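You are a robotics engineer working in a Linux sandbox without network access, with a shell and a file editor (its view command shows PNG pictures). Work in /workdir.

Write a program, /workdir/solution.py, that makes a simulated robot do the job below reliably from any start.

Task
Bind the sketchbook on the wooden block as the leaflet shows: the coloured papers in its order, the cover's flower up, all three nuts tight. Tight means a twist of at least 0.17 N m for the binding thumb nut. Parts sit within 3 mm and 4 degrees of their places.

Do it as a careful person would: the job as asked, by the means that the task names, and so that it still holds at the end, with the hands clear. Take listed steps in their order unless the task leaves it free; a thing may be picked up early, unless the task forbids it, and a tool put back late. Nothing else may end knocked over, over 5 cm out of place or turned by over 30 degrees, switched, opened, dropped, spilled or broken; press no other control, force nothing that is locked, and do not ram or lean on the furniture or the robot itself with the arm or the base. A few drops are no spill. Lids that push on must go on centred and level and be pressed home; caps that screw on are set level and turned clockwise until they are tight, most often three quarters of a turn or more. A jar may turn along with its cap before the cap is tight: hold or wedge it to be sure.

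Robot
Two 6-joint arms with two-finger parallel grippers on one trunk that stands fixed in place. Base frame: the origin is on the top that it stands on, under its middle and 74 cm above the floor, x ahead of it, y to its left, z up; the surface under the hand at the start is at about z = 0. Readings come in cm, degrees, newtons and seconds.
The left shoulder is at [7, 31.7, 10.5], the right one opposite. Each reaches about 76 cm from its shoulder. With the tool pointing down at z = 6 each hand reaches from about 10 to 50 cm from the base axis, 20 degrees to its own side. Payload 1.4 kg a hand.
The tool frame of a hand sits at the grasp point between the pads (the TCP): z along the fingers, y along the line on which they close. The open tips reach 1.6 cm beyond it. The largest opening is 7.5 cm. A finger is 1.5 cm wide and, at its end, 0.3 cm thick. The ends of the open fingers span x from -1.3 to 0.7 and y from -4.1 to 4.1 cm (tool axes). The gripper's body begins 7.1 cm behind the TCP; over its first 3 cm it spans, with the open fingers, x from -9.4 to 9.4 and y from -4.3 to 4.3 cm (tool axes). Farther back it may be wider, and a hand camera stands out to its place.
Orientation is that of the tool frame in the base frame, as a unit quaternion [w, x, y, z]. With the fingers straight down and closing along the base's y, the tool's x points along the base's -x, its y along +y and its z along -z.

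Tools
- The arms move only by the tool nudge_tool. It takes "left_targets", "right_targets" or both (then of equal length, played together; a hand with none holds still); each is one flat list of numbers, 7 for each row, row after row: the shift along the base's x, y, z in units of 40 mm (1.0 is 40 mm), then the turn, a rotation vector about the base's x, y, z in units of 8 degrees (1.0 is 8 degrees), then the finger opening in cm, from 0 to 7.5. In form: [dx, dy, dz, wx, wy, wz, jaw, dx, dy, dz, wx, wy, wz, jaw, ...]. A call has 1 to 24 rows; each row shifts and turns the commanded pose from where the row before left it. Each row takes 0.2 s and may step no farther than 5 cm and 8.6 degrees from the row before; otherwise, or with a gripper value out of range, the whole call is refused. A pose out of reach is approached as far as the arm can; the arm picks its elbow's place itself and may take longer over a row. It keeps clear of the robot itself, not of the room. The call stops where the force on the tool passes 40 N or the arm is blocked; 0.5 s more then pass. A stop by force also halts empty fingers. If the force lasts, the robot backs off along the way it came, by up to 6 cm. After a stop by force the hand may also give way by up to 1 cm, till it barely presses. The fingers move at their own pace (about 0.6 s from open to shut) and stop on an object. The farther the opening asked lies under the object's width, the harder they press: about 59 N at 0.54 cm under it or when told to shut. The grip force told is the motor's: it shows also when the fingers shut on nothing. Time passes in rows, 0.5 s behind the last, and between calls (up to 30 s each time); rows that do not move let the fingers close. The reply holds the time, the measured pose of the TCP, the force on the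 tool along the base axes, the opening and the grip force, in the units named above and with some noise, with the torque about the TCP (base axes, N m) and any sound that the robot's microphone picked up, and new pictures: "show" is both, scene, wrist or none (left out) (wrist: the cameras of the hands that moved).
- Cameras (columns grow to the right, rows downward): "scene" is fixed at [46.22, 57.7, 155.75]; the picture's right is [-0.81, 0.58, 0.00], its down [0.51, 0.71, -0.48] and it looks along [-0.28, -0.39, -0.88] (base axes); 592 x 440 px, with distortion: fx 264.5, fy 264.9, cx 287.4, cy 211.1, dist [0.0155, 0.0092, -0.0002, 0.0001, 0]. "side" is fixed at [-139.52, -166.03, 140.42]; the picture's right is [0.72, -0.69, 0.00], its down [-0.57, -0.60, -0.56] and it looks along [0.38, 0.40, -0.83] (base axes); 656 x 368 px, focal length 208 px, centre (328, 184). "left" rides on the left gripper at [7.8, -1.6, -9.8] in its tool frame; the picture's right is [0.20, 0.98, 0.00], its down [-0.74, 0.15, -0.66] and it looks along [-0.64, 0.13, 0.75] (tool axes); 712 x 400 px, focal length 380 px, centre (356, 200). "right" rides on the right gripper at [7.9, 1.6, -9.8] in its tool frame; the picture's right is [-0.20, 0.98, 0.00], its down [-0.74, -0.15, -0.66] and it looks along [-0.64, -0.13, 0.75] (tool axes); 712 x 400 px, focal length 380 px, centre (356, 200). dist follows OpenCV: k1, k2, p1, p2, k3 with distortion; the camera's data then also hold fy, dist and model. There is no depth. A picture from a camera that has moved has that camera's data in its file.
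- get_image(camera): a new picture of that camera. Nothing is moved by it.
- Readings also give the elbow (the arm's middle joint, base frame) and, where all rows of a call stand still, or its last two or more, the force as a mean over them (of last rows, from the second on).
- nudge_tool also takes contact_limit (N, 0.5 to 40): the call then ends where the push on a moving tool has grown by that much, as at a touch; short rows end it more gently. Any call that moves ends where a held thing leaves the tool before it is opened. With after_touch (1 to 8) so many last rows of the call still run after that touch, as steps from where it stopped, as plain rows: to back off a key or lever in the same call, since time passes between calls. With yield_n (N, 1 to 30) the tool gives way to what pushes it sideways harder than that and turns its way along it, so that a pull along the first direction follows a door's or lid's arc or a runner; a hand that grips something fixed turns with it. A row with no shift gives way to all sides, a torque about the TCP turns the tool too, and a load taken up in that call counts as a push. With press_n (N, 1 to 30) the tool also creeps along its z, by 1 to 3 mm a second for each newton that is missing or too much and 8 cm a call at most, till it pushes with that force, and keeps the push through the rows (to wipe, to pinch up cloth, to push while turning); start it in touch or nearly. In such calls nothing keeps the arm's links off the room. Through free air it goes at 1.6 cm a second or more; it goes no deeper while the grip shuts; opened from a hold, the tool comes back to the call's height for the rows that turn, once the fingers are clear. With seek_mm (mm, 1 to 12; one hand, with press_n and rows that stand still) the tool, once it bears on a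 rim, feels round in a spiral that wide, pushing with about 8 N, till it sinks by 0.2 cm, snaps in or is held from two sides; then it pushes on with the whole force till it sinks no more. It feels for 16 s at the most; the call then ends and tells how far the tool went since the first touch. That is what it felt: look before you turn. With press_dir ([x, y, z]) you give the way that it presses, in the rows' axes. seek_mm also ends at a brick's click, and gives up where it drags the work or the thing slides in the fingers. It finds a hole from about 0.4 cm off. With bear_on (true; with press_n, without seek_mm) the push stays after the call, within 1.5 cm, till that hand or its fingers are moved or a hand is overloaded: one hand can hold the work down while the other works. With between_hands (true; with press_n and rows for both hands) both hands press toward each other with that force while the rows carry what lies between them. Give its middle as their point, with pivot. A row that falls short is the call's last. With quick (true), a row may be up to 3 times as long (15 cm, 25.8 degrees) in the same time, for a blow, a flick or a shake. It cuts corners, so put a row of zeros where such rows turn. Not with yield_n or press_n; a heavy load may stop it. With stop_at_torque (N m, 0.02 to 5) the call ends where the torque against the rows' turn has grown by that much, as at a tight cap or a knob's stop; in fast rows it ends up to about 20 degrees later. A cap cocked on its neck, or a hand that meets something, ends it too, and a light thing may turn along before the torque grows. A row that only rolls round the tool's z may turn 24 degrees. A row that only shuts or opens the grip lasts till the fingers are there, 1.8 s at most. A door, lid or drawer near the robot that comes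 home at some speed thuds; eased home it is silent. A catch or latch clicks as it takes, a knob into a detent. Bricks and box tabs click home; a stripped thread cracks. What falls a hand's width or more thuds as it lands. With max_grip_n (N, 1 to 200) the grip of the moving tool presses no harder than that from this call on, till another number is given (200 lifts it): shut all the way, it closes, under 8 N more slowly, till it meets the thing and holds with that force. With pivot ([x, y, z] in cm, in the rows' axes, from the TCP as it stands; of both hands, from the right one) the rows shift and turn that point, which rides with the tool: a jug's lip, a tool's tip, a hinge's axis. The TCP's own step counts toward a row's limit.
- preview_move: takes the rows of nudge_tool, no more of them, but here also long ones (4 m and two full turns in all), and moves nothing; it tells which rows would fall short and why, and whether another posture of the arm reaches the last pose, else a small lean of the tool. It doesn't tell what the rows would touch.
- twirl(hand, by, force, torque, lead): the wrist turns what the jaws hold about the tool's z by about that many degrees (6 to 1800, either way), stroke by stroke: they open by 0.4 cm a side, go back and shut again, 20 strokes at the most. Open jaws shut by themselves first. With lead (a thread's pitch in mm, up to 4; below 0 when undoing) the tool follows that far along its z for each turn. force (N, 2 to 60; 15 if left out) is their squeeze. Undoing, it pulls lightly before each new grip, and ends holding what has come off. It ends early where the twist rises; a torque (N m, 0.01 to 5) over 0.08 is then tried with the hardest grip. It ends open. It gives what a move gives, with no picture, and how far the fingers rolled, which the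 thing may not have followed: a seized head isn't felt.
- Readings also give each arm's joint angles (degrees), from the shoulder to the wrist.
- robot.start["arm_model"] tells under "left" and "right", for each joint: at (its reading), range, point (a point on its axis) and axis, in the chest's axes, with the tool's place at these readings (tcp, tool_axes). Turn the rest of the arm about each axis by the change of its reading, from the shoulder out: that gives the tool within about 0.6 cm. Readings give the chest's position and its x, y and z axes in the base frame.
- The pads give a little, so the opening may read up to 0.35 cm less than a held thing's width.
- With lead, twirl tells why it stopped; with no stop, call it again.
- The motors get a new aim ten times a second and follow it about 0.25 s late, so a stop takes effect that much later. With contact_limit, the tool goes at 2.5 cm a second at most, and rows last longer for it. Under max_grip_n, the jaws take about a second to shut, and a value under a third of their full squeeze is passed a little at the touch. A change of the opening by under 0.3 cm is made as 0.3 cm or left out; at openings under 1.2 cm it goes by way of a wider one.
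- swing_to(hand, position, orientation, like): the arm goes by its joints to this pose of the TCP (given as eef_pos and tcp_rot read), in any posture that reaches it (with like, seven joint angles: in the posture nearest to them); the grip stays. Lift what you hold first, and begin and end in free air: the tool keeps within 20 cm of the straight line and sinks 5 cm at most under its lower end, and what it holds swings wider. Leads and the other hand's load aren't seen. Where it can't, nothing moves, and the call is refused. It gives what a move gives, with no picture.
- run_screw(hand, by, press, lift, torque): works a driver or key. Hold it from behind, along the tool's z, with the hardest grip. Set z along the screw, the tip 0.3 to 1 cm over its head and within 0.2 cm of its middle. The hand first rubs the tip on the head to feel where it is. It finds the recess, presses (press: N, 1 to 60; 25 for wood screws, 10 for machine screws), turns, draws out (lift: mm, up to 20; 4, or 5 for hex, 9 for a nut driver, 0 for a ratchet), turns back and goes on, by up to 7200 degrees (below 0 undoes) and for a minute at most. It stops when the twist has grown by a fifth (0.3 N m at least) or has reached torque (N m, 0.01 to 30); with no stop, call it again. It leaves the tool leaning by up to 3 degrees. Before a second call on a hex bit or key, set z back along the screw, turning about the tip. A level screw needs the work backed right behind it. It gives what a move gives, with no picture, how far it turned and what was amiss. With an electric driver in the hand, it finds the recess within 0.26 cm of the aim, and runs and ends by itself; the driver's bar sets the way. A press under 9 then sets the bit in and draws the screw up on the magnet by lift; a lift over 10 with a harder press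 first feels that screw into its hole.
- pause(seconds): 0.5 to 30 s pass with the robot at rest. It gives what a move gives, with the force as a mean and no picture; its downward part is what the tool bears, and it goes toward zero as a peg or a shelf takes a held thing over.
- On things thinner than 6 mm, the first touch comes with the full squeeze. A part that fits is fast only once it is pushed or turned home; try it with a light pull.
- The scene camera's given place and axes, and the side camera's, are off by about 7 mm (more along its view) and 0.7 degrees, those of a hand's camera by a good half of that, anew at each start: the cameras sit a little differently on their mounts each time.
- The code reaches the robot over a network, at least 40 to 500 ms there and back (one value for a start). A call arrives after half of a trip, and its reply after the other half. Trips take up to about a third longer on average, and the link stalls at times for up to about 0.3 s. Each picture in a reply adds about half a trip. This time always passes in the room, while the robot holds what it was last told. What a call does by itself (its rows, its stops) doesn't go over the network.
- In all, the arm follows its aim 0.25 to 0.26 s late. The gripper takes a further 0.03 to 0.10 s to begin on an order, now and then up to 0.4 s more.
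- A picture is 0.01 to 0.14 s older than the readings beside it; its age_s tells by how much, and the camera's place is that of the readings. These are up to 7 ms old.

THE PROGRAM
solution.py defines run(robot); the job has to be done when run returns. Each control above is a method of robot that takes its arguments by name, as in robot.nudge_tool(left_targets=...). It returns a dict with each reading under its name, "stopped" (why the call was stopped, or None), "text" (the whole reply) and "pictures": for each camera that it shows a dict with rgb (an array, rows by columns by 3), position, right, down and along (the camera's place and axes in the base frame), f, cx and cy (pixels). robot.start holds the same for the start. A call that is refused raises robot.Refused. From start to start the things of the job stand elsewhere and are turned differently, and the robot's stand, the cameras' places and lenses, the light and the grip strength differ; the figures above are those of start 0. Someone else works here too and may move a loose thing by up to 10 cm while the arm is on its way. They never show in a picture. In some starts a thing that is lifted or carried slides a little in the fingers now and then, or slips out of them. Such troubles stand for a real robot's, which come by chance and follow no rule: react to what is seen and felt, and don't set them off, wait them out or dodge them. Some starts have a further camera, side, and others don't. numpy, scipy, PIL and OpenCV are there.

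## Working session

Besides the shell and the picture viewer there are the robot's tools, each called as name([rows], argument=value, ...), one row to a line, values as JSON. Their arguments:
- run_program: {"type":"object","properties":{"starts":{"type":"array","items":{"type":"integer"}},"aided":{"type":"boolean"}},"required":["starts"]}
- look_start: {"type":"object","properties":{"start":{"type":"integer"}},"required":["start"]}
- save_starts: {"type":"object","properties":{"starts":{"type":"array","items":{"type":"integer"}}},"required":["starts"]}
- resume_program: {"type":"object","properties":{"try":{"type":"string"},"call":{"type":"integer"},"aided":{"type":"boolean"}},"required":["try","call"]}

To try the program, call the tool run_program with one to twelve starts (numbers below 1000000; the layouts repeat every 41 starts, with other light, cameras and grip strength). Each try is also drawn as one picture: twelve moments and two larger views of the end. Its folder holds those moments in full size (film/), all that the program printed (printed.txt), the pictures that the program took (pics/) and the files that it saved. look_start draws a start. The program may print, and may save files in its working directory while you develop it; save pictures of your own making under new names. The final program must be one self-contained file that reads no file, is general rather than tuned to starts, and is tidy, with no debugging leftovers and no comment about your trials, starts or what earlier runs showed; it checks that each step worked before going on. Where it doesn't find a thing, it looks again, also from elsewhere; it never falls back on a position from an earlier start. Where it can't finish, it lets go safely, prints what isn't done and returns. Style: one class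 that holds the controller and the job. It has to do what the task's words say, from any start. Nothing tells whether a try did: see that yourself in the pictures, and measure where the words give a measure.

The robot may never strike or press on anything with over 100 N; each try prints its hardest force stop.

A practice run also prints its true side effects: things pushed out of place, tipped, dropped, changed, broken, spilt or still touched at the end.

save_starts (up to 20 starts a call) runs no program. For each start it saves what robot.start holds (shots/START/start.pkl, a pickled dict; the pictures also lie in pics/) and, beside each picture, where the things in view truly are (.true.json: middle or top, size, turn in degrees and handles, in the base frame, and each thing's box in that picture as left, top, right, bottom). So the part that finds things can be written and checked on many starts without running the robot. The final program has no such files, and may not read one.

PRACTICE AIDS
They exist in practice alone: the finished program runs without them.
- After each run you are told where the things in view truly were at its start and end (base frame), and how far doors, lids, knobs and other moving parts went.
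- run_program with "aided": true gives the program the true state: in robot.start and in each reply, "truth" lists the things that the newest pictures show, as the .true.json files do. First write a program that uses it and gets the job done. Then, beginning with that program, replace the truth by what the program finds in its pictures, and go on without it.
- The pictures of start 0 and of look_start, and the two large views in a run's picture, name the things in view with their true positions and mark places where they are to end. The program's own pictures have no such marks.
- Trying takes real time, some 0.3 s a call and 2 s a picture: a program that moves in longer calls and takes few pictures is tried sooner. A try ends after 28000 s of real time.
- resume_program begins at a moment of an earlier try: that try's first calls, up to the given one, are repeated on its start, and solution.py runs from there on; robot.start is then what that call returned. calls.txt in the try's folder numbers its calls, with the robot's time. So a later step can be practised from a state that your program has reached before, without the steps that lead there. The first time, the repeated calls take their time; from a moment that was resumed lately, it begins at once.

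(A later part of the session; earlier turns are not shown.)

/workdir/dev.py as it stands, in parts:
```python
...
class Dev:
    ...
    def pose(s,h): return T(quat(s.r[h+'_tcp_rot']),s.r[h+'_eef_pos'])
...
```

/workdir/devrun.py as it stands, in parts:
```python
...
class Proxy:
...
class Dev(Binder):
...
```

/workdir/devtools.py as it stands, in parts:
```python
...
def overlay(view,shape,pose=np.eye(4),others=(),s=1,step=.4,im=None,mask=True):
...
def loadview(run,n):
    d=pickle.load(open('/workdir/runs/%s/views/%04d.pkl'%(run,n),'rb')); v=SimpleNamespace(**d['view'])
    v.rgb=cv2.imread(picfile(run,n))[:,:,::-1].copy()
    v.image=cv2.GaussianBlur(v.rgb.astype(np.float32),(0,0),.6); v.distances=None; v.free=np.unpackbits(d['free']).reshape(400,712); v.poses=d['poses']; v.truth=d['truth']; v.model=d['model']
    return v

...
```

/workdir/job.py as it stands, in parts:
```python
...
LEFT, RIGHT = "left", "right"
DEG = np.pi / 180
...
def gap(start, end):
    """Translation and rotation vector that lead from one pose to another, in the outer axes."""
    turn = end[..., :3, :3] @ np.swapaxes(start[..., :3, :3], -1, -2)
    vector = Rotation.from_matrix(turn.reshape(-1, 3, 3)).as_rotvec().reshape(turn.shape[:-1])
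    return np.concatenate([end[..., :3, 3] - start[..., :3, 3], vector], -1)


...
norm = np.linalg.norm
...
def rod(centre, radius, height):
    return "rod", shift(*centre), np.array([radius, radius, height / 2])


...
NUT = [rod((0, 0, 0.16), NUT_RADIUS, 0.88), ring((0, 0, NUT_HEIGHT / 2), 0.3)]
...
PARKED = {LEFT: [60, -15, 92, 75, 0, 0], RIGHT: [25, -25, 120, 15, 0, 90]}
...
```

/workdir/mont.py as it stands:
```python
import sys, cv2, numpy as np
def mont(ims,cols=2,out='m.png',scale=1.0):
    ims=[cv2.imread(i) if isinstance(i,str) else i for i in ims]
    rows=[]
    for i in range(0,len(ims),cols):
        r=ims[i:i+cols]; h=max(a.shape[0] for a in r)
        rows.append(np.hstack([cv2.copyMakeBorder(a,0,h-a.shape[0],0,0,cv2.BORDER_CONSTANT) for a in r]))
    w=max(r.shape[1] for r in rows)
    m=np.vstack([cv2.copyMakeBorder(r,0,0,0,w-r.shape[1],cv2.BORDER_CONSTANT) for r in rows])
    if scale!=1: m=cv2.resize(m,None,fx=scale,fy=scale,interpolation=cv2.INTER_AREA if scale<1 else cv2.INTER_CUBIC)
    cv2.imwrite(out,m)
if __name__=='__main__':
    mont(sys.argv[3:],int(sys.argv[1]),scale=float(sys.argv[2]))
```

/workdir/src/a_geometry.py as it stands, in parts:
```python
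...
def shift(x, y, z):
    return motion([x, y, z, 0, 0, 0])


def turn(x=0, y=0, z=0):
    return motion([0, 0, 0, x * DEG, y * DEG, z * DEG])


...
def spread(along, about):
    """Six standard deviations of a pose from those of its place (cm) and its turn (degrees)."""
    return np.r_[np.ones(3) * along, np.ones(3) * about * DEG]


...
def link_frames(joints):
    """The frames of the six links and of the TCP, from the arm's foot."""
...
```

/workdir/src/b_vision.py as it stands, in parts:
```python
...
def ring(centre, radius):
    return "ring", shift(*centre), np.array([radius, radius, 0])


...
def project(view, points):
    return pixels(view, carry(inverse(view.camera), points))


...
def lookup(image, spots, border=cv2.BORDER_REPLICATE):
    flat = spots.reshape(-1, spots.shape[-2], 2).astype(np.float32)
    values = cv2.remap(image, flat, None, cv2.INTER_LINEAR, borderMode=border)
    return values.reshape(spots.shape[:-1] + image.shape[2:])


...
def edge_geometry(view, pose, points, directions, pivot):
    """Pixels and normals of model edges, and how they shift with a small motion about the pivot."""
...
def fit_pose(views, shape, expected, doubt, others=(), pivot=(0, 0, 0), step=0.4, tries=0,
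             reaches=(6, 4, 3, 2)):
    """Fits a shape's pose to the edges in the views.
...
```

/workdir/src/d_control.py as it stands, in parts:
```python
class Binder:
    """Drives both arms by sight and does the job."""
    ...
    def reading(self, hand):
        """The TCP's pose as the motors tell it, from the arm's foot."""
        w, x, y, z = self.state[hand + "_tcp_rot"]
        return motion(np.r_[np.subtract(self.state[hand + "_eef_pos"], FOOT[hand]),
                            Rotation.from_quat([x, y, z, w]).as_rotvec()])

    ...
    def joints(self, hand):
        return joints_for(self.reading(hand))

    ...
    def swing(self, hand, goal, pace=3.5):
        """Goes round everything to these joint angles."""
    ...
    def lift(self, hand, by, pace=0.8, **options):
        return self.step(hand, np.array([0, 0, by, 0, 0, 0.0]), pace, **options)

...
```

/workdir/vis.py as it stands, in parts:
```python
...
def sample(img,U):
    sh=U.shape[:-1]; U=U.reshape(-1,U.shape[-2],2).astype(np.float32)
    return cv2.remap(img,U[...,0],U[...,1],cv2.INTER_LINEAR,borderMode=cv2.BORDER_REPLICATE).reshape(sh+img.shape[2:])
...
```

```bash
cd /workdir && sed -n '170,178p' runs/016_start46/calls.txt | cut -c1-260; echo == 72;  grep -m1 -B32 -A1 TROUBLE runs/016_start72/dev.log | cut -c1-150
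```

```text
170 293.6 s nudge_tool
171 294.5 s nudge_tool
172 296.1 s nudge_tool
173 297.1 s nudge_tool
174 298.0 s nudge_tool
175 299.0 s nudge_tool
176 299.9 s nudge_tool
177 300.9 s nudge_tool
178 301.9 s nudge_tool
== 72
504 sight nut 1 0.61 37 at [2.51 0.17 10.64 | 4.09 -5.09 75.80] d [0.18 0.26 -0.72 | 0.31 3.35 0.36] truth [ 3.7 15.   1.5] y164 t0 [ 1.9  0.2 11.6] y
505 locate left 0.81 219  [-0.01 -0.01 0.01 | 0.00 -0.00 -0.01]
505 sight nut 1 0.57 30 at [2.39 0.10 11.47 | 2.89 -8.37 75.62] d [-0.11 0.01 0.02 | 0.60 0.11 0.06] truth [ 3.7 15.   1.5] y164 t0 [ 1.9  0.2 11.6] y
505 sight nut 1 0.56 33 at [2.42 0.17 11.07 | 10.21 -12.87 75.64] d [-0.07 0.08 -0.38 | 8.50 0.95 0.79] truth [ 3.7 15.   1.5] y164 t0 [ 1.9  0.2 11.6
506  step left [0.27 -0.01 0.13 | -6.88 4.44 -0.77] went [-0.12 -0.16 -0.38 | -1.66 0.47 -0.06] F[-0. -1. -0.] T[ 0.02  0.   -0.01] w2.16
507 locate left 0.80 208  [0.01 0.03 0.00 | -0.01 -0.01 0.05]
507 sight nut 1 0.54 27 at [2.25 -0.00 11.11 | 2.42 -7.38 75.71] d [-0.02 0.07 0.01 | 0.76 -0.00 0.05] truth [ 3.7 15.   1.5] y164 t0 [ 1.7  0.  11.2]
507 sight nut 1 0.00 0 at [1.43 0.86 8.44 | 2.75 -20.18 74.92] d [-0.84 0.94 -2.65 | 8.33 -9.19 -0.26] truth [ 3.7 15.   1.5] y164 t0 [ 1.7  0.  11.2]
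508  step left [0.40 0.07 0.50 | -5.96 3.98 -0.82] went [-0.07 -0.24 -0.15 | -2.00 0.04 0.65] F[4. 2. 5.] T[ 0.06 -0.02  0.01] w2.16
509 locate left 0.75 194  [0.01 0.16 0.02 | 0.02 0.02 0.22]
509 sight nut 1 0.54 26 at [2.10 -0.06 10.99 | 0.88 -6.28 76.67] d [-0.07 0.06 -0.00 | 0.19 -0.17 0.00] truth [ 3.7 15.   1.5] y164 t0 [ 1.6 -0.1 11.1
509 sight nut 1 0.00 0 at [1.40 0.77 7.92 | 13.46 -1.69 77.02] d [-0.77 0.89 -3.07 | 6.65 10.35 1.20] truth [ 3.7 15.   1.5] y164 t0 [ 1.6 -0.1 11.1] 
510  step left [0.55 0.08 0.62 | -4.19 4.08 -1.74] went [-0.01 -0.01 -0.01 | -0.08 -0.06 0.10] F[3. 3. 5.] T[ 0.05 -0.04  0.05] w2.16
511 locate left 0.77 196  [0.00 0.01 -0.01 | -0.01 0.04 0.04]
511 sight nut 1 0.50 22 at [1.83 -0.14 10.91 | 0.69 -6.81 76.79] d [-0.25 -0.07 -0.06 | 0.25 -0.49 -0.02] truth [ 3.7 15.   1.5] y164 t0 [ 1.6 -0.1 11
511 sight nut 1 0.00 0 at [1.42 0.75 7.98 | 11.24 -5.76 77.13] d [-0.66 0.82 -2.99 | 7.27 6.31 1.02] truth [ 3.7 15.   1.5] y164 t0 [ 1.6 -0.1 11.1] y
512  step left [0.83 0.15 0.67 | -4.34 4.57 -1.87] went [0.00 -0.00 -0.04 | -0.09 0.05 -0.26] F[-2.  1.  2.] T[ 0.06 -0.05  0.03] w2.16
513 locate left 0.77 197  [-0.03 -0.01 0.03 | 0.05 -0.16 -0.01]
513 sight nut 1 0.66 29 at [1.69 -0.20 11.03 | 0.33 -6.41 76.53] d [-0.14 -0.06 0.12 | -0.44 0.20 -0.02] truth [ 3.7 15.   1.5] y164 t0 [ 1.7 -0.1 11.
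513 sight nut 1 0.00 0 at [1.62 1.89 6.57 | 10.24 0.34 76.94] d [-0.22 2.02 -4.34 | 2.87 10.76 1.04] truth [ 3.7 15.   1.5] y164 t0 [ 1.7 -0.1 11.1] y
514  step left [0.95 0.19 0.54 | -3.87 4.49 -1.59] went [0.00 0.00 0.00 | 0.00 0.00 0.00] F[-1.  0.  4.] T[ 0.08 -0.03  0.08] w2.16
515 locate left 0.78 200  [-0.01 -0.00 0.00 | 0.00 0.00 0.00]
515 sight nut 1 0.68 30 at [1.66 -0.21 11.07 | 0.06 -6.09 76.53] d [-0.03 -0.01 0.04 | -0.38 0.08 -0.02] truth [ 3.7 15.   1.5] y164 t0 [ 1.7 -0.1 11.
515 sight nut 1 0.00 0 at [1.26 1.15 6.79 | 25.55 -7.33 76.55] d [-0.42 1.35 -4.25 | 18.82 13.67 2.41] truth [ 3.7 15.   1.5] y164 t0 [ 1.7 -0.1 11.1]
516  step left [0.99 0.18 0.50 | -3.49 4.42 -1.58] went [0.00 0.02 -0.01 | -0.07 0.07 -0.17] F[-2.  1.  3.] T[ 0.07 -0.04  0.  ] w2.16
517 locate left 0.77 200  [0.02 0.02 0.04 | -0.04 -0.06 0.03]
517 sight nut 1 0.64 29 at [1.67 -0.22 11.12 | -0.20 -5.75 76.39] d [-0.01 -0.04 0.02 | -0.26 0.10 -0.01] truth [ 3.7 15.   1.5] y164 t0 [ 1.7 -0.1 11
517 sight nut 1 0.00 0 at [1.38 0.99 7.30 | 12.85 -8.25 76.60] d [-0.30 1.17 -3.80 | 10.64 5.72 1.15] truth [ 3.7 15.   1.5] y164 t0 [ 1.7 -0.1 11.1] 
518  step left [0.97 0.18 0.44 | -3.12 4.33 -1.43] went [0.01 -0.00 -0.02 | -0.09 -0.07 0.01] F[0. 2. 5.] T[ 0.07 -0.07  0.04] w2.16
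519 locate left 0.78 201  [0.01 0.01 -0.00 | -0.00 0.05 -0.02]
519 sight nut 1 0.80 36 at [1.67 -0.24 11.14 | -0.47 -5.31 76.38] d [0.00 -0.03 0.04 | -0.36 0.18 -0.02] truth [ 3.7 15.   1.5] y164 t0 [ 1.7 -0.1 11.
520  step left [0.00 0.00 -0.80 | 0.00 0.00 0.00] went [-0.00 -0.18 -0.27 | -1.55 -0.21 0.51] F[ 3.  7. 14.] T[ 0.1  -0.11  0.08] w2.16
520 TROUBLE a pose is out of reach
520 TROUBLE a pose is out of reach
```

```bash
cd /workdir && echo == 62;  grep -A22 "MARK lay_strip" runs/016_start62/dev.log | cut -c1-210;  echo == 74;  grep -A14 "MARK nut 1" runs/016_start74/dev.log | cut -c1-210; grep -E "TIGHT|RAMP|!!" runs/016_start*/dev.log | cut -c1-300 | head -20
```

```text
== 62
537 MARK lay_strip t 931.4
538  jaws left 4.2 F[ 0.  0. -2.] T[ 0.03  0.04 -0.01] w4.19 g 0.1
538  route left 0 vias to [ 17. -44. 143.  71.  -0.  17.] 0.0s
543  line left [-26.85  -0.63   7.26] err [3.56 -1.15 2.96 | -6.47 -3.15 18.84] F[ 1. -1.  0.] T[ 0.   -0.05 -0.01] w4.19 room 17
544 locate left 0.88 357  [0.02 -0.04 -0.02 | 0.03 0.04 -0.07]
544 sight nut 1 0.68 38 at [-25.71 -0.59 0.62 | -0.08 -1.10 -0.01] d [-0.01 -0.04 0.06 | -0.76 0.37 -0.02] truth [-25.7  -0.5   0.6] y-152 t0 [-12.6  -2.1   1.5] y104 t0
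548  line left [-26.3   -0.58   4.07] err [3.03 -1.25 6.15 | -5.62 -3.35 18.82] F[ 0. -1. -1.] T[ 0.02 -0.02 -0.02] w4.19 room 17
549 locate left 0.89 361  [0.02 -0.01 -0.01 | 0.01 -0.01 0.03]
549 sight nut 1 0.68 38 at [-25.74 -0.62 0.69 | -0.65 -0.62 -0.01] d [-0.03 -0.04 0.07 | -0.57 0.49 -0.01] truth [-25.7  -0.5   0.6] y-152 t0 [-12.6  -2.1   1.5] y104 t0
553  line left [-25.97  -0.61   1.97] err [2.72 -1.23 8.25 | -4.97 -3.75 18.90] F[ 1. -0.  0.] T[-0.04  0.    0.06] w4.19 room 17
554  jaws left 0 F[1. 1. 0.] T[0.   0.02 0.  ] w0.00 g 0.0
555  jaws left 4.2 F[ 0.  0. -0.] T[ 0.02  0.01 -0.02] w4.16 g 0.0
556  step left [-0.66 0.10 2.92 | 0.00 0.00 0.00] went [-0.67 0.11 2.78 | 0.19 -0.11 0.14] F[-0. -2. -0.] T[ 0.05 -0.01  0.02] w4.16
557  jaws left 7.5 F[-1.  0. -0.] T[-0.02 -0.04  0.04] w7.45 g 0.1
557  route left 0 vias to [-20. -20. 102.  85.  40.  90.] 0.0s
559 locate left 0.90 343  [-0.09 0.03 0.02 | -0.01 -0.05 -0.02]
559  route left 0 vias to [ 90. -20. 110.  80. -35. -65.] 0.0s
562 locate left 0.98 338  [0.05 -0.05 0.05 | 0.01 0.03 -0.05]
562 detect 2 1s [('nut 1', None)]  truth [-13.5   8.6   1.5] y-99 t0 [-25.7  -0.5   0.6] y-152 t0 [-12.6  -2.1   1.5] y104 t0
562  route left 0 vias to [ 70.   0.  82.  85. -40. -90.] 0.0s
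564 locate left 0.88 790  [-0.02 -0.05 0.04 | 0.03 -0.11 -0.16]
564  route left 0 vias to [ 45.   0.  82.  85. -40. -90.] 0.0s
566 locate left 0.92 720  [-0.03 -0.07 0.06 | 0.06 -0.08 -0.00]
== 74
566 MARK nut 1 t 919.4
567  jaws left 4.2 F[-1.  0.  0.] T[ 0.03  0.01 -0.01] w4.25 g 0.0
567  route left 0 vias to [-122.  -30.  158.   81.   30.   49.] 0.0s
573  line left [-25.93  -8.28   6.33] err [-1.31 -2.39 2.35 | -11.03 3.10 28.75] F[ 0. -5.  2.] T[0.2  0.16 0.26] w4.22 room 7
574 locate left 0.91 212  [0.10 -0.09 -0.00 | -0.09 0.17 0.06]
574 sight nut 2 0.96 65 at [-21.81 -7.30 1.08 | 71.56 10.56 -161.01] d [-0.04 -0.01 0.05 | -0.65 0.76 -0.57] truth [10.2 26.7  0.6] y61 t0 [-21.8  -7.3   1. ] y158 t44
578  line left [-23.9   -7.76   3.86] err [-3.27 -3.01 4.82 | -10.23 2.75 29.45] F[ 1. -4.  2.] T[0.2  0.14 0.27] w4.22 room 7
579 locate left 0.90 209  [-0.01 -0.01 0.01 | 0.01 0.00 0.02]
579 sight nut 2 0.97 66 at [-21.83 -7.30 1.11 | 71.24 9.89 -161.39] d [-0.02 -0.00 0.02 | -0.34 0.29 -0.32] truth [10.2 26.7  0.6] y61 t0 [-21.8  -7.3   1. ] y158 t44
583  line left [-22.58  -7.46   2.17] err [-4.59 -3.32 6.52 | -9.81 2.59 29.80] F[ 0. -5.  1.] T[0.25 0.14 0.27] w4.22 room 7
584  jaws left 0 F[ 0. -1.  0.] T[ 0.   -0.02 -0.05] w0.00 g 15.5
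585  jaws left 4.2 F[ 1. -4.  3.] T[0.23 0.21 0.26] w4.19 g 0.0
586  step left [-1.42 -0.82 2.51 | 0.00 0.00 0.00] went [-1.43 -0.46 2.03 | 0.43 0.58 0.71] F[-0.  0. -1.] T[ 0.02  0.01 -0.02] w4.22
587  jaws left 7.5 F[  0. -17.  12.] T[1.31 0.7  1.09] w7.35 g 0.0
587  route left 0 vias to [-20. -20. 102.  85.  40.  90.] 0.0s
runs/016_start58/dev.log: 90   !! nudge_tool None ['the right forearm leant on something, up to 6 N']
runs/016_start74/dev.log:562   !! nudge_tool stopped in row 9 (left hand): the torque grew by the amount asked; the commanded pose is now the measured one ['stopped in row 9 (left hand): the torque grew by the amount asked; the commanded pose is now the measured one']
runs/016_start74/dev.log:563 TIGHT nut 1 stroke 10 yaw 15 T -0.07  truth [10.2 26.7  0.6] y61 t0 [ 2.7  0.1 10.5] y-52 t0
```

```bash
cd /workdir && grep -A32 "MARK lay_strip" runs/016_start72/dev.log | grep -v locate | cut -c1-130; sed -n '/^ 8[5-9]/p;/^ 9[01]/p' runs/016_start58/dev.log | cut -c1-120; grep -A24 "MARK lay_strip" runs/016_start74/dev.log | grep "sight nut" | cut -c1-130; ls runs/016_start72/ov | tail -22 | head -8 | tr '\n' ' '
```

```text
476 MARK lay_strip t 688.2
477  jaws left 4.2 F[-1. -1. -2.] T[-0.01  0.   -0.03] w4.21 g 0.0
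477  route left 1 vias to [ 30.  22.  86.  66.   1. -15.] 0.0s
479 sight nut 1 0.97 70 at [-3.61 12.79 1.54 | -1.37 2.85 45.01] d [0.01 -0.02 0.03 | -0.30 -0.57 0.03] truth [ 3.7 15.   1.5] y16
482  line left [-3.86 12.56  5.03] err [-0.04 -0.05 -0.03 | 0.11 -0.11 -0.15] F[ 1.  0. -2.] T[-0.03 -0.02  0.01] w4.21 room 30
483 sight nut 1 0.89 64 at [-3.63 12.75 1.59 | -0.71 3.03 44.99] d [-0.02 -0.04 0.04 | 0.53 0.41 -0.04] truth [ 3.7 15.   1.5] y16
485  line left [-3.73 12.64  2.88] err [0.06 -0.01 -0.02 | -0.05 -0.01 -0.14] F[-2. -0.  1.] T[-0.01  0.   -0.01] w4.21 room 33
486  jaws left 0 F[1. 0. 1.] T[-0.02 -0.03  0.02] w2.16 g 26.4
487  step left [0.00 0.00 4.00 | 0.00 0.00 0.00] went [0.22 0.09 3.72 | -0.04 0.11 0.00] F[ 0. -0. -1.] T[-0.01  0.   -0.01] w2.16
487  route left 1 vias to [  9.  25.  69.  83.   6. -65.] 0.0s
489  line left [ 2.47 -0.24 14.46] err [-0.16 -0.02 0.09 | 0.12 0.17 -0.31] F[ 0.  0. -0.] T[ 0.02  0.02 -0.03] w2.16 room 5
490 sight nut 1 0.50 25 at [2.58 -0.38 13.11 | 1.92 -0.68 74.68] d [0.20 -0.28 -0.20 | 1.56 0.35 -0.00] truth [ 3.7 15.   1.5] y16
490 sight nut 1 0.55 38 at [2.61 -1.06 11.48 | 9.86 -6.09 74.45] d [0.23 -0.96 -1.83 | 10.49 0.84 -0.02] truth [ 3.7 15.   1.5] y1
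491  step left [-0.01 0.34 -0.88 | -1.77 -0.62 0.29] went [0.13 0.31 -1.04 | -1.88 -0.28 1.04] F[3. 0. 1.] T[0.02 0.03 0.  ] w2.16
492 sight nut 1 0.49 29 at [2.65 -0.68 11.76 | -0.02 -2.33 75.52] d [-0.07 -0.39 -0.26 | 1.37 -2.14 -0.01] truth [ 3.7 15.   1.5] 
492 sight nut 1 0.58 38 at [2.63 -0.83 11.45 | 12.94 -18.51 74.57] d [-0.09 -0.54 -0.57 | 20.12 -6.65 -0.14] truth [ 3.7 15.   1.5
493  step left [0.10 1.45 0.45 | -19.85 5.99 -0.69] went [-0.12 1.01 -0.12 | -14.78 3.43 -0.41] F[-1. -1. -1.] T[0.05 0.02 0.02] w
494 sight nut 1 0.60 39 at [2.64 0.14 11.74 | 3.98 -6.09 75.11] d [0.17 0.38 0.20 | 0.98 0.74 0.12] truth [ 3.7 15.   1.5] y164 t0
494 sight nut 1 0.55 32 at [2.61 0.31 11.65 | -6.11 0.17 74.82] d [0.15 0.55 0.11 | -10.00 -0.36 -0.54] truth [ 3.7 15.   1.5] y16
495  step left [-0.02 -0.05 0.40 | -6.36 2.13 -0.25] went [-0.19 -0.13 -0.08 | -2.13 0.15 0.07] F[-1. -0.  0.] T[ 0.03 -0.01  0.01
496 sight nut 1 0.63 37 at [2.44 0.15 11.56 | 4.50 -7.02 75.23] d [-0.02 0.18 -0.14 | 3.06 -0.57 0.06] truth [ 3.7 15.   1.5] y164
496 sight nut 1 0.64 37 at [2.45 0.18 11.50 | 4.95 -8.72 75.15] d [-0.01 0.21 -0.20 | 4.36 -1.57 0.03] truth [ 3.7 15.   1.5] y164
497  step left [0.18 -0.02 0.58 | -7.27 2.52 -0.40] went [-0.17 -0.22 -0.29 | -2.48 0.48 0.45] F[2. 1. 0.] T[ 0.03  0.   -0.03] w2
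498 sight nut 1 0.62 40 at [2.38 -0.07 11.24 | 1.23 -6.97 75.65] d [0.10 0.11 -0.07 | -0.03 -2.24 -0.19] truth [ 3.7 15.   1.5] y1
498 sight nut 1 0.65 41 at [2.47 0.08 11.10 | 6.14 -5.75 75.82] d [0.20 0.26 -0.21 | 2.87 1.45 0.22] truth [ 3.7 15.   1.5] y164 t
499  step left [0.30 0.13 0.93 | -4.87 4.38 -0.75] went [0.00 0.00 0.00 | 0.00 0.00 0.00] F[1. 1. 2.] T[0.05 0.03 0.02] w2.16
 85 locate left 0.91 600  [-0.01 -0.04 0.03 | 0.04 0.06 0.26]
 85  route left 0 vias to [ -5.   0.  82.  85. -40. -90.] 0.0s
 87 locate left 0.96 907  [-0.01 0.00 0.06 | -0.05 -0.04 -0.10]
 87  route left 0 vias to [-30.  10.  70.  80. -20. -95.] 0.0s
 89 locate left 0.94 412  [0.06 0.13 -0.01 | 0.08 -0.07 0.12]
 89  route left 1 vias to [-30. -20. 102.  80.   0. -30.] 0.1s
 90   !! nudge_tool None ['the right forearm leant on something, up to 6 N']
 91 locate left 0.95 687  [-0.05 0.04 -0.05 | -0.11 0.03 0.09]
 91  route left 0 vias to [-20. -20. 102.  85.  40.  90.] 0.0s
477 sight nut 1 0.92 66 at [-20.96 -31.08 1.57 | 1.69 -2.98 0.00] d [-0.05 0.03 0.08 | -0.35 0.43 -0.01] truth [10.2 26.7  0.6] y6
479 sight nut 1 0.86 62 at [-20.94 -31.09 1.59 | 1.37 -2.02 0.01] d [0.02 -0.01 0.02 | -0.32 0.96 0.01] truth [10.2 26.7  0.6] y61
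488 sight nut 1 0.86 36 at [2.55 -0.06 13.09 | 2.08 1.75 74.36] d [-0.01 0.06 -0.14 | 0.34 2.34 0.01] truth [10.2 26.7  0.6] y61 t
490 sight nut 1 0.79 34 at [2.51 -0.09 12.02 | 0.90 0.88 75.18] d [-0.01 0.01 -0.03 | 0.14 0.55 -0.00] truth [10.2 26.7  0.6] y61 
492 sight nut 1 0.79 34 at [2.50 -0.14 12.04 | 0.38 0.73 75.27] d [-0.02 -0.00 0.02 | -0.13 0.46 0.00] truth [10.2 26.7  0.6] y61 
493 sight nut 1 0.79 34 at [2.50 -0.14 12.04 | 0.39 0.78 75.27] d [-0.01 -0.00 -0.00 | -0.02 0.04 0.00] truth [10.2 26.7  0.6] y61
495 sight nut 1 0.91 39 at [2.62 -0.09 11.69 | -0.22 -0.17 74.94] d [0.01 -0.02 -0.07 | 0.12 0.04 0.00] truth [10.2 26.7  0.6] y61
0468_strip.jpg 0470_strip.jpg 0476_bar.jpg 0476_strip.jpg 0479_nut_1.jpg 0483_nut_1.jpg 0490_nut_1.jpg 0492_nut_1.jpg 
```

```bash
cd /workdir && cat > h7.py <<'E'
from devtools import *
from mont import mont
ims=[]
for run,n in (('016_start72',483),('016_start72',490),('016_start72',492),('016_start74',488),('016_start74',495),('016_start74',499)):
    try: v=loadview(run,n)
    except Exception: continue
    p=v.poses['nut 1']; u=project(v,p[None,:3,3])[0]
    im=overlay(v,NUT,p,s=3,step=.2); x,y=(u*3).astype(int); ims.append(im[y-170:y+170,x-220:x+220])
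mont(ims,3)
E
python h7.py
```

```text
(no output)
```

View /workdir/m.png

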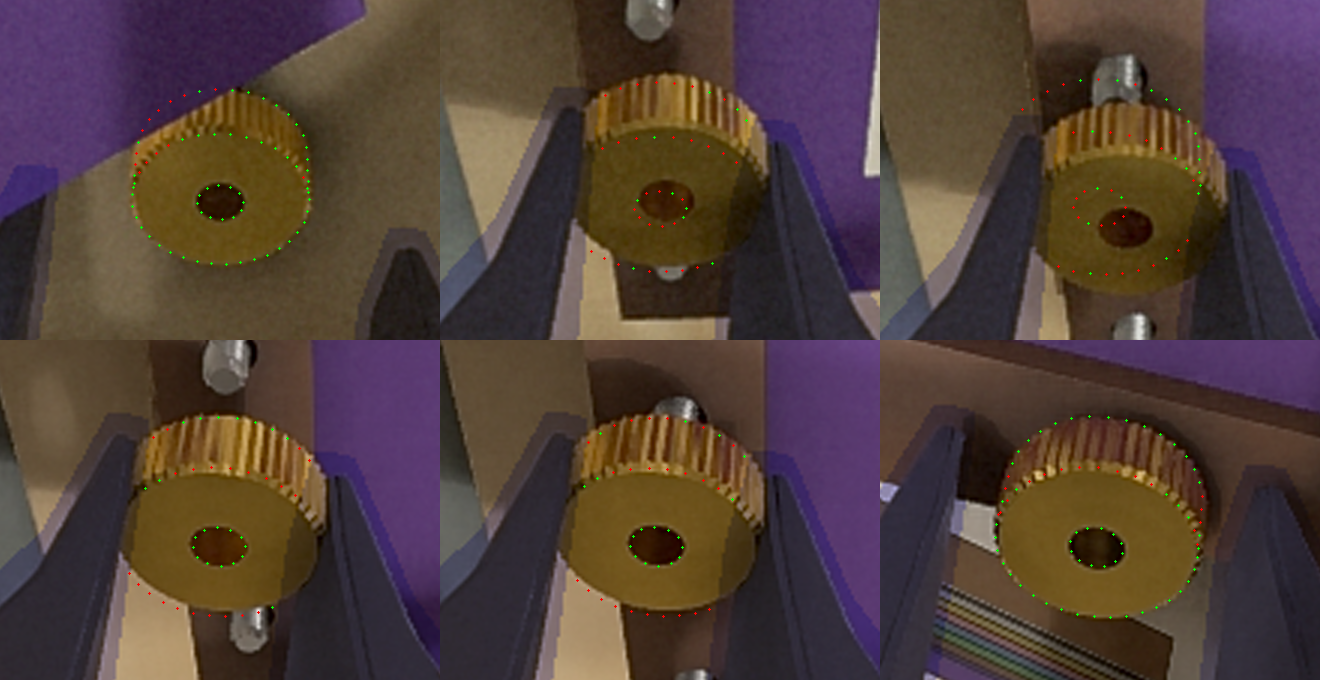

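```bash
cd /workdir && cat > h8.py <<'E'
from devtools import *
import re
V=[]
for run in ('016_start72','016_start74','016_start56','016_start62','014_start2'):
    for l in open('runs/%s/dev.log'%run):
        m=re.match(r' *(\d+) sight (nut ?\d) (\S+) (\d+) at \[(\S+) (\S+) (\S+) \| (\S+) (\S+) (\S+)\]',l)
        if m and float(m[3])>.8 and abs(float(m[7])-1.5)<.15 and abs(float(m[8]))+abs(float(m[9]))<8:
            try: v=loadview(run,int(m[1]))
            except Exception: continue
            p=shift(float(m[5]),float(m[6]),1.5)
            if norm(v.camera[:3,3]-p[:3,3])<20: V.append((v,p,run,m[1]))
print(len(V))
Rt,Rk,zb,rh=1.1,1.17,-.28,.3
for v,p,run,n in V[:14]:
    sh=[ring((0,0,.6),Rt),ring((0,0,.6),rh)]
    f=fit_pose([v],sh,p,spread((.2,.2,.001),(.01,.01,.01)),step=.1,reaches=(6,4,3))
    out=[]
    d=norm(v.camera[:3,3]-p[:3,3]); eye=v.camera[:3,3]-f.pose[:3,3]; fa=np.arctan2(eye[1],eye[0])
    def best(rs,z,angs):
        sc=[]
        for r in rs:
            P=np.c_[r*np.cos(angs),r*np.sin(angs),z+0*angs] if np.isscalar(z) else None
            D=np.c_[-np.sin(angs),np.cos(angs),0*angs]
            u,nn,_=edge_geometry(v,f.pose,P,D,np.zeros(3)); a=lookup(v.image,(u+nn*.8)[None])[0]; b=lookup(v.image,(u-nn*.8)[None])[0]; sc.append(norm(a-b,axis=1).mean())
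        return rs[int(np.argmax(sc))]
    rs=np.arange(.98,1.3,.01)
    near=fa+np.linspace(-.8,.8,30)
    zs=np.arange(-.62,0.1,.02); sc=[]
    for z in zs:
        P=np.c_[1.19*np.cos(near),1.19*np.sin(near),z+0*near]; D=np.c_[-np.sin(near),np.cos(near),0*near]
        u,nn,_=edge_geometry(v,f.pose,P,D,np.zeros(3)); sc.append(norm(lookup(v.image,(u+nn*.8)[None])[0]-lookup(v.image,(u-nn*.8)[None])[0],axis=1).mean())
    side=np.r_[fa+np.pi/2+np.linspace(-.2,.2,10),fa-np.pi/2+np.linspace(-.2,.2,10)]
    print(run,n,'d%.0f el%.0f'%(d,np.degrees(np.arcsin(eye[2]/d))),'near %.2f far %.2f side(top) %.2f side(mid) %.2f hole %.2f zb %.2f'%(best(rs,.6,near),best(rs,.6,near+np.pi),best(rs,.6,side),best(rs,.2,side),best(np.arange(.2,.45,.01),.6,np.linspace(0,6.28,30)),zs[np.argmax(sc)]))
v=loadview('016_start74',499); u=project(v,v.poses['nut 1'][None,:3,3])[0]; im=cv2.getRectSubPix(v.rgb[:,:,::-1].copy(),(100,100),tuple(u)); cv2.imwrite('m.png',cv2.resize(im,None,fx=6,fy=6,interpolation=cv2.INTER_CUBIC))
E
python h8.py
```

```text
9
016_start72 479 d18 el57 near 1.23 far 1.12 side(top) 1.19 side(mid) 1.20 hole 0.32 zb -0.22
016_start72 483 d15 el52 near 1.23 far 1.12 side(top) 1.18 side(mid) 1.17 hole 0.32 zb -0.20
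016_start74 477 d19 el55 near 1.25 far 1.13 side(top) 1.20 side(mid) 1.23 hole 0.32 zb -0.24
016_start74 479 d15 el50 near 1.25 far 1.13 side(top) 1.20 side(mid) 1.24 hole 0.32 zb -0.24
016_start56 69 d18 el65 near 1.12 far 1.12 side(top) 1.19 side(mid) 1.22 hole 0.32 zb -0.22
016_start56 72 d16 el59 near 1.12 far 1.11 side(top) 1.12 side(mid) 1.21 hole 0.33 zb -0.22
016_start56 85 d17 el61 near 1.11 far 1.11 side(top) 1.13 side(mid) 1.20 hole 0.32 zb -0.22
014_start2 73 d19 el56 near 1.12 far 1.11 side(top) 1.15 side(mid) 1.20 hole 0.30 zb -0.16
014_start2 78 d16 el51 near 1.10 far 1.12 side(top) 1.14 side(mid) 1.25 hole 0.31 zb -0.40
```

```bash
cd /workdir && cat > h9.py <<'E'
from devtools import *
rng=np.random.default_rng(1)
A=[rod((0,0,.14),1.2,.72),ring((0,0,.6),.32)]
Bm=A+[ring((0,0,.6),1.12)]
cases=[('016_start72',490,None),('016_start72',492,None),('016_start72',496,None),('016_start72',504,None),('016_start74',488,None),('016_start74',490,None),('016_start74',495,None),('016_start74',499,None)]
for run,n,_ in cases:
    v=loadview(run,n); B=[t['centre'] for t in loadview(run,3).truth+loadview(run,5).truth if t['name']=='binding block'][0]
    T=[np.array(t['centre'])-[B[0],B[1],0] for t in v.truth if 'nut' in t['name'] and t['centre'][2]>8][0]
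    R=np.eye(4); R[:3,:3]=v.poses['nut 1'][:3,:3]
    for nm,sh in (('old',NUT),('A',A),('B',Bm)):
        res=[]
        for k in range(6):
            p=shift(*(T+rng.normal(0,.12,3)))@turn(z=75)
            f=fit_pose([v],sh,p,spread(.15,(3,3,.01)),step=.12,tries=1500); res.append(np.r_[f.pose[:3,3]-T,gap(turn(z=75),f.pose)[3:5]/DEG,f.share])
        res=np.array(res); print(run[-2:],n,nm,np.median(res,0),'sd',res.std(0))
E
python h9.py
```

```text
72 490 old [ 0.   -0.08  0.01 -2.01 -0.31  0.55] sd [0.21 0.12 0.19 3.9  1.82 0.22]
72 490 A [ 0.01 -0.06  0.01 -0.79 -0.01  0.82] sd [0.17 0.14 0.17 5.77 3.72 0.21]
72 490 B [ 0.28 -0.04 -0.27 -6.01 -0.26  0.55] sd [0.14 0.08 0.17 5.9  1.8  0.22]
72 492 old [-0.05 -0.06  0.05  0.4   0.07  0.98] sd [0.   0.02 0.02 0.12 0.04 0.  ]
72 492 A [-0.05 -0.03  0.03  1.93 -0.67  0.95] sd [0.1  0.22 0.3  0.76 1.6  0.2 ]
72 492 B [-0.04 -0.    0.01  2.25 -0.73  0.96] sd [0.08 0.15 0.15 0.95 0.44 0.15]
72 496 old [ 0.39 -0.37 -0.24  1.24  0.45  0.56] sd [0.09 0.12 0.15 3.07 2.79 0.02]
72 496 A [ 0.37 -0.3  -0.14  1.07  0.55  0.54] sd [0.25 0.12 0.17 1.99 1.54 0.04]
72 496 B [ 0.43 -0.32 -0.37  3.26  0.44  0.53] sd [0.02 0.08 0.19 1.6  0.82 0.02]
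72 504 old [ 0.3  -0.2   0.07  2.67 -0.86  0.57] sd [0.18 0.03 0.12 2.   1.4  0.04]
72 504 A [ 0.4  -0.13 -0.06  1.25 -1.89  0.53] sd [0.17 0.05 0.11 0.62 0.96 0.06]
72 504 B [ 0.38 -0.18 -0.    2.11 -0.87  0.52] sd [0.05 0.04 0.13 1.03 0.4  0.03]
74 488 old [ 0.01 -0.07  0.03 -4.84  3.67  0.98] sd [0.   0.01 0.01 0.08 0.04 0.  ]
74 488 A [ 0.02 -0.04  0.04 -3.27  3.23  0.98] sd [0.   0.01 0.01 0.1  0.05 0.  ]
74 488 B [ 0.02 -0.04  0.03 -3.19  3.36  0.99] sd [0.   0.02 0.02 0.12 0.04 0.  ]
74 490 old [-0.03  0.   -0.03 -5.25  1.85  0.98] sd [0.01 0.08 0.09 1.99 0.26 0.05]
74 490 A [-0.03  0.01 -0.01 -3.73  1.23  0.98] sd [0.   0.01 0.01 0.1  0.05 0.01]
74 490 B [-0.03  0.02 -0.03 -3.7   1.4   0.98] sd [0.   0.01 0.01 0.1  0.03 0.  ]
74 495 old [-0.03  0.01  0.02 -5.47  0.25  1.  ] sd [0.02 0.08 0.09 1.78 0.7  0.07]
74 495 A [-0.02  0.03  0.03 -3.85 -0.13  1.  ] sd [0.   0.01 0.01 0.07 0.06 0.01]
74 495 B [-0.02  0.06 -0.01 -3.66 -0.14  0.99] sd [0.01 0.03 0.03 0.2  0.06 0.  ]
74 499 old [-0.07 -0.08  0.11 -0.47  1.71  0.91] sd [0.01 0.   0.02 0.11 0.11 0.02]
74 499 A [ 0.03 -0.07  0.03 -0.12 -0.43  0.97] sd [0.01 0.   0.01 0.04 0.08 0.01]
74 499 B [ 0.03 -0.06  0.04 -0.16 -0.59  0.97] sd [0.01 0.   0.01 0.03 0.07 0.01]
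```

```bash
cd /workdir && python - <<'E'
from devtools import *
for run,ns in (('016_start46',(167,179,191)),('016_start56',(279,288)),('016_start62',(544,549)),('016_start74',(574,)),('016_start72',(515,))):
    for n in ns:
        try: d=pickle.load(open('runs/%s/views/%04d.pkl'%(run,n),'rb')); print(run,n,d['view']['hand'],d['view']['joints'].round(0))
        except Exception as e: print(run,n,'-')
E
cat > solution.py <<'E'
import sys; sys.path.insert(0,'/workdir')
from devrun import *
def rows(s,hand,qs):
    T=np.concatenate([s.reading(hand)[None],link_frames(np.array(qs))[:,6]])
    return np.concatenate([np.r_[d[:3]/4,d[3:]/DEG/8,7.5] for d in gap(T[:-1],T[1:])]).tolist()
def run(robot):
    s=Dev(Proxy(robot))
    s.lift(LEFT,8,pace=3); s.swing(RIGHT,PARKED[RIGHT])
    q0=s.joints(LEFT); print(q0)
    for q in ([17,-44,143,71,0,17],[17,-20,140,51,0,17],[-122,-30,158,81,30,49],[-13,0,98,72,-35,73],[-10,29,63,81,-36,86]):
        r=robot.preview_move(left_targets=rows(s,LEFT,np.linspace(q0,q,9)[1:])); print(q,{k:v for k,v in r.items() if k not in('pictures',)})
E
```

```text
016_start46 167 left [ 28.  -0.  88.  65. -26. -93.]
016_start46 179 left [  21.   -2.   89.   69.  -17. -112.]
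016_start46 191 left [  18.   -1.   89.   68.  -18. -112.]
016_start56 279 left [  29.   -0.   87.   66.  -27. -102.]
016_start56 288 left [ -7.  -0.  92.  71. -33.  66.]
016_start62 544 left [ 19. -38. 134.  71.  -4.  -1.]
016_start62 549 left [ 19. -38. 134.  71.  -4.  -1.]
016_start74 574 left [-101.  -21.  142.   80.   27.   40.]
016_start72 515 left [ 20.  33.  67.  88. -18. -55.]
```

run_program(starts=[46])

```text
start 46: the program ran to its end; ended at 6 s after 7 calls; force stops 0; side effects: none; picture: runs/017_start46/film.png
truly, at the start (base frame, cm): post bar middle [18.6, 64.2, 3.3], turned -36.0 degrees; back cover middle [37.8, 8.5, 6.8], turned 90.0 degrees; white paper block middle [41.8, 59.5, 6.8], turned 90.0 degrees; yellow paper block middle [45.8, 8.5, 6.8], turned 90.0 degrees; pink paper block middle [45.8, 59.5, 6.8], turned 90.0 degrees; blue paper block middle [33.8, 8.5, 6.8], turned 90.0 degrees; green paper block middle [37.8, 59.5, 6.8], turned 90.0 degrees; brown paper block middle [41.8, 8.5, 6.8], turned 90.0 degrees; front cover middle [33.8, 59.5, 6.8], turned 90.0 degrees; spine strip middle [25.5, 7.0, 2.2], turned -90.0 degrees; binding thumb nut middle [43.7, 47.5, 1.5], turned -46.0 degrees; binding thumb nut middle [23.0, 27.6, 1.5], turned -102.0 degrees; binding thumb nut middle [20.6, 2.1, 1.5], turned 19.0 degrees; yellow t-shirt middle [43.7, -21.0, 2.2], its own corners (two of the hem, then the upper outer ends) [[38.7, -23.3, 0.3], [44.1, -20.4, 0.2], [46.9, -27.2, 0.1], [39.3, -9.5, 0.1]], the middle of its top edge [48.2, -17.5, 0.2], 22% lying open; bookbinding board middle [35.0, 34.0, 2.0], turned -90.0 degrees; binding block middle [41.0, 34.0, 3.4], turned -90.0 degrees
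truly, at the end (base frame, cm): post bar middle [18.6, 64.2, 3.3], turned -36.0 degrees; back cover middle [37.8, 8.5, 6.8], turned 90.0 degrees; white paper block middle [41.8, 59.5, 6.8], turned 90.0 degrees; yellow paper block middle [45.8, 8.5, 6.8], turned 90.0 degrees; pink paper block middle [45.8, 59.5, 6.8], turned 90.0 degrees; blue paper block middle [33.8, 8.5, 6.8], turned 90.0 degrees; green paper block middle [37.8, 59.5, 6.8], turned 90.0 degrees; brown paper block middle [41.8, 8.5, 6.8], turned 90.0 degrees; front cover middle [33.8, 59.5, 6.8], turned 90.0 degrees; spine strip middle [25.5, 7.0, 2.2], turned -90.0 degrees; binding thumb nut middle [43.7, 47.5, 1.5], turned -46.0 degrees; binding thumb nut middle [23.0, 27.6, 1.5], turned -102.0 degrees; binding thumb nut middle [20.6, 2.1, 1.5], turned 19.0 degrees; yellow t-shirt middle [43.7, -21.0, 2.2], its own corners (two of the hem, then the upper outer ends) [[38.7, -23.3, 0.3], [44.1, -20.4, 0.2], [46.9, -27.2, 0.1], [39.3, -9.5, 0.1]], the middle of its top edge [48.2, -17.5, 0.2], 22% lying open; bookbinding board middle [35.0, 34.0, 2.0], turned -90.0 degrees; binding block middle [41.0, 34.0, 3.4], turned -90.0 degrees
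[58.93  2.54 89.54 87.71  0.53 58.7 ]
[17, -44, 143, 71, 0, 17] {'stopped': None, 'text': "left hand would fall short: row 7, 8 (row 7: the arm would meet the robot's body; short by 0.9 cm and 0.0 degrees; no clear posture reaches the last pose from here; it does with the tool turned by [-30.0, 0.0, -5.0] degrees about the base axes)", 'left hand would fall short': "row 7, 8 (row 7: the arm would meet the robot's body; short by 0.9 cm and 0.0 degrees; no clear posture reaches the last pose from here; it does with the tool turned by [-30.0, 0.0, -5.0] degrees about the base axes)"}
[17, -20, 140, 51, 0, 17] {'stopped': None, 'text': "left hand would fall short: row 8 (row 8: the arm would meet the robot's body; short by 1.1 cm and 1.0 degrees; no clear posture reaches the last pose from here; it does with the tool turned by [-15.0, 0.0, -2.0] degrees about the base axes)", 'left hand would fall short': "row 8 (row 8: the arm would meet the robot's body; short by 1.1 cm and 1.0 degrees; no clear posture reaches the last pose from here; it does with the tool turned by [-15.0, 0.0, -2.0] degrees about the base axes)"}
[-122, -30, 158, 81, 30, 49] {'stopped': None, 'text': "left hand would fall short: row 6, 7, 8 (row 6: the arm would meet the robot's body; short by 1.2 cm and 11.0 degrees; no clear posture reaches the last pose from here)", 'left hand would fall short': "row 6, 7, 8 (row 6: the arm would meet the robot's body; short by 1.2 cm and 11.0 degrees; no clear posture reaches the last pose from here)"}
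[-13, 0, 98, 72, -35, 73] {'stopped': None, 'text': 'every row is in reach', 'every row is in reach': ''}
[-10, 29, 63, 81, -36, 86] {'stopped': None, 'text': 'every row is in reach', 'every row is in reach': ''}
```

```bash
cd /workdir && python - <<'E'
from devtools import *
for st in (46,56,62,53,54,72,74):
    out=[]
    for f in sorted(glob.glob('runs/016_start%d/state_*.pkl'%st),key=lambda f:int(f.split('_')[-1][:-4])):
        d=pickle.load(open(f,'rb')); q=np.array(d['state']['right_joint angles']); out.append(str(q.round().astype(int)) if np.abs(q-PARKED[RIGHT]).max()>5 else '.')
    print(st,' '.join(out))
E
grep -B3 "MARK white" runs/016_start46/dev.log | cut -c1-150;  grep -B3 "MARK pink" runs/016_start56/dev.log | cut -c1-150; sed -n '160,168p' runs/016_start46/calls.txt; sed -n '276,282p' runs/016_start56/calls.txt
```

```text
166  step right [-5.11 -2.04 0.13 | 0.00 0.00 0.00] went [-5.13 -1.96 0.02 | 0.40 -0.05 0.29] F[ 2.  3. -2.] T[-0.01 -0.03 -0.01] w1.22
167 sight white paper 0.99 199 at [-2.25 -0.12 6.57 | -0.07 0.03 -0.09] d [-0.31 -0.09 0.12 | -0.07 0.03 -0.06] truth [-2.2 -0.1  6.5] y-90 t0
167  route right 1 vias to [ 25. -25. 120.  15.   0.  90.] 0.1s
168 MARK white paper t 290.7
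278  step right [-5.12 -2.00 0.10 | 0.00 0.00 0.00] went [-4.97 -1.89 -0.02 | 0.25 -0.01 0.31] F[ 0.  3. -1.] T[0.   0.02 0.03] w1.23
279 sight pink paper 1.00 201 at [-2.24 -0.15 7.53 | -0.14 0.10 -0.03] d [-0.44 -0.05 0.08 | -0.14 0.10 0.12] truth [-2.2 -0.1  7.4] y-90 t0
279  route right 1 vias to [ 25. -25. 120.  15.   0.  90.] 0.0s
280 MARK pink paper t 423.6
160 279.2 s get_image
161 281.1 s nudge_tool
162 281.3 s get_image
163 283.0 s nudge_tool
164 283.2 s get_image
165 284.8 s nudge_tool
166 287.6 s nudge_tool
167 287.8 s get_image
168 290.7 s nudge_tool
276 417.0 s get_image
277 418.3 s nudge_tool
278 420.9 s nudge_tool
279 421.0 s get_image
280 423.6 s nudge_tool
281 425.0 s nudge_tool
282 430.7 s nudge_toolTraceback (most recent call last):
  File "<stdin>", line 5, in <module>
ValueError: operands could not be broadcast together with shapes (7,) (6,) 
```

```bash
cd /workdir && python - <<'E'
from devtools import *
for st in (46,56,62,53,54,72,74):
    out=[]
    for f in sorted(glob.glob('runs/016_start%d/state_*.pkl'%st),key=lambda f:int(f.split('_')[-1][:-4])):
        d=pickle.load(open(f,'rb')); b=Binder.__new__(Binder); b.__dict__.update(d); q=b.joints(RIGHT); out.append(str(q.round().astype(int)) if np.abs(q-PARKED[RIGHT]).max()>5 else '.')
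    print(st,' '.join(out))
d=pickle.load(open('runs/016_start46/state_168.pkl','rb')); print(d['state']['text'])
d=pickle.load(open('runs/016_start56/state_280.pkl','rb')); print(d['state']['text'])
print(pickle.load(open('shots/0/start.pkl','rb'))['arm_model']['left'])
E
```

```text
46 . . . [ 77  33  87 -57 -54 104]
56 . . . . . . [ 75  23  89 -34 -43  86]
62 . . . . . . . . . . .
53 . . . . . . . . . .
54 . . . . . . . . .
72 . . . . . . . . . . .
74 . . . . . . . . . . . .
t: 290.7
left_eef_pos: [42.73, 36.83, 26.02]
left_tcp_rot: [-0.077, 0.797, -0.513, 0.308]
left_contact_force: [-0.1, -0.5, -1.6]
left_ft_torque: [0.02, -0.03, 0.0]
left_width: 7.48
left_gripper_force: 0.0
left_joint angles: [-28.1, -0.2, 0.0, 87.5, 65.4, 63.9, 92.8]
left_elbow: [7.72, 30.89, 36.88]
right_eef_pos: [30.21, 24.15, 36.4]
right_tcp_rot: [0.231, 0.489, 0.355, 0.762]
right_contact_force: [-0.4, -0.2, -1.2]
right_ft_torque: [-0.02, 0.01, -0.02]
right_width: 1.22
right_gripper_force: 0.0
right_joint angles: [76.6, 32.6, 0.0, 86.8, -56.7, 144.3, 104.4]
right_elbow: [9.79, -14.2, 32.8]
right hand out of reach, approached as far as the arm can: row 9 (row 9: the arm would meet the other arm; short by 0.7 cm and 1.0 degrees)
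right joints allow a turn about the tool's z of: [10.0, -210.0]
chest position: [0.0, 0.01, 10.5]
chest axes: [[1.0, 0.0, 0.0], [0.0, 1.0, 0.0], [0.0, 0.0, 1.0]]
head pan, tilt: [24.6, 49.6]
t: 423.6
left_eef_pos: [43.08, 37.65, 26.39]
left_tcp_rot: [-0.048, 0.838, -0.443, 0.314]
left_contact_force: [-0.6, -0.1, -0.5]
left_ft_torque: [0.02, -0.03, 0.0]
left_width: 7.49
left_gripper_force: 0.0
left_joint angles: [-29.1, 0.1, 0.0, 87.1, 66.2, 63.2, 101.7]
left_elbow: [7.8, 30.99, 36.89]
right_eef_pos: [29.3, 25.01, 36.23]
right_tcp_rot: [0.348, 0.342, 0.549, 0.678]
right_contact_force: [-0.3, -1.4, -0.9]
right_ft_torque: [0.01, 0.0, 0.0]
right_width: 1.23
right_gripper_force: 0.0
right_joint angles: [74.9, 22.6, 0.0, 88.8, -34.3, 133.2, 85.8]
right_elbow: [9.18, -18.3, 34.91]
right hand out of reach, approached as far as the arm can: row 9 (row 9: the arm would meet the other arm; short by 3.2 cm and 2.0 degrees)
right joints allow a turn about the tool's z of: [0.0, -200.0]
chest position: [0.0, -0.0, 10.5]
chest axes: [[1.0, 0.0, 0.0], [0.0, 1.0, 0.0], [0.0, 0.0, 1.0]]
{'at': [-58.95, 1.21, 0.0, 103.1, 75.56, 90.46, -58.67], 'range': [[-148.0, 173.0], [-88.0, 118.0], [0.0, 0.0], [2.0, 175.0], [-88.0, 88.0], [2.0, 178.0], [-118.0, 118.0]], 'point': [[6.0, 30.0, -4.09], [7.03, 31.71, 0.0], [7.03, 31.71, 0.0], [7.32, 32.19, 26.4], [20.33, 53.8, 26.16], [22.38, 57.2, 18.76], [20.32, 53.83, 15.23]], 'axis': [[0.0, 0.0, -1.0], [-0.8567, 0.5158, 0.0], [0.0, 0.0, 0.0], [-0.8567, 0.5158, 0.0], [-0.8567, 0.5158, 0.0], [0.5158, 0.8567, 0.0022], [0.0058, -0.006, 1.0]], 'slides': [False, False, False, False, False, False, False], 'tcp': [15.84, 53.89, 2.15], 'tool_axes': [[-1.0, -0.0048, 0.0057], [-0.0048, 1.0, 0.0061], [-0.0058, 0.006, -1.0]]}
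```

```bash
cd /workdir && cat > solution.py <<'E'
import sys; sys.path.insert(0,'/workdir')
from devrun import *
import re
def rows(s,hand,qs):
    T=np.concatenate([s.reading(hand)[None],link_frames(np.array(qs))[:,6]])
    return np.concatenate([np.r_[d[:3]/4,d[3:]/DEG/8,s.opening[hand]] for d in gap(T[:-1],T[1:])]).tolist()
def run(robot):
    s=Dev(Proxy(robot)); st=int(os.getcwd().split('start')[-1]) if 'start' in os.getcwd() else int(time.time()*1000)%1000
    rng=np.random.default_rng(st); D=[]
    s.lift(LEFT,8,pace=3); s.swing(LEFT,[40,-5,85,85,0,0]); s.swing(RIGHT,PARKED[RIGHT])
    def probe(hand,sample,n):
        o=RIGHT if hand==LEFT else LEFT; q0=s.joints(hand)
        for k in range(n):
            q=sample(); qs=np.linspace(q0,q,25)[1:]
            try: r=robot.preview_move(**{hand+'_targets':rows(s,hand,qs)})
            except Exception as e: continue
            D.append((hand,qs,s.joints(o),s.opening[hand],s.opening[o],r['text']))
    def near_body():
        while 1:
            q=rng.uniform([-125,-60,115,20,-70,-110],[110,30,170,85,70,110])
            if link_frames(q)[6][2,3]>-9.5: return q
    probe(LEFT,near_body,90)
    for ql,qr in (([28,0,88,65,-26,-95],[70,25,90,0,-45,100]),([-20,10,80,70,-30,-60],[50,0,100,20,0,90])):
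        s.swing(RIGHT,PARKED[RIGHT]); s.swing(LEFT,ql)
        probe(RIGHT,lambda: rng.uniform([40,-10,40,-60,-70,-110],[100,50,110,85,70,110]),70)
    s.swing(RIGHT,PARKED[RIGHT]); s.swing(LEFT,[40,-5,85,85,0,0])
    pickle.dump(D,open('probe.pkl','wb')); print(len(D))
E
```

```text
(no output)
```

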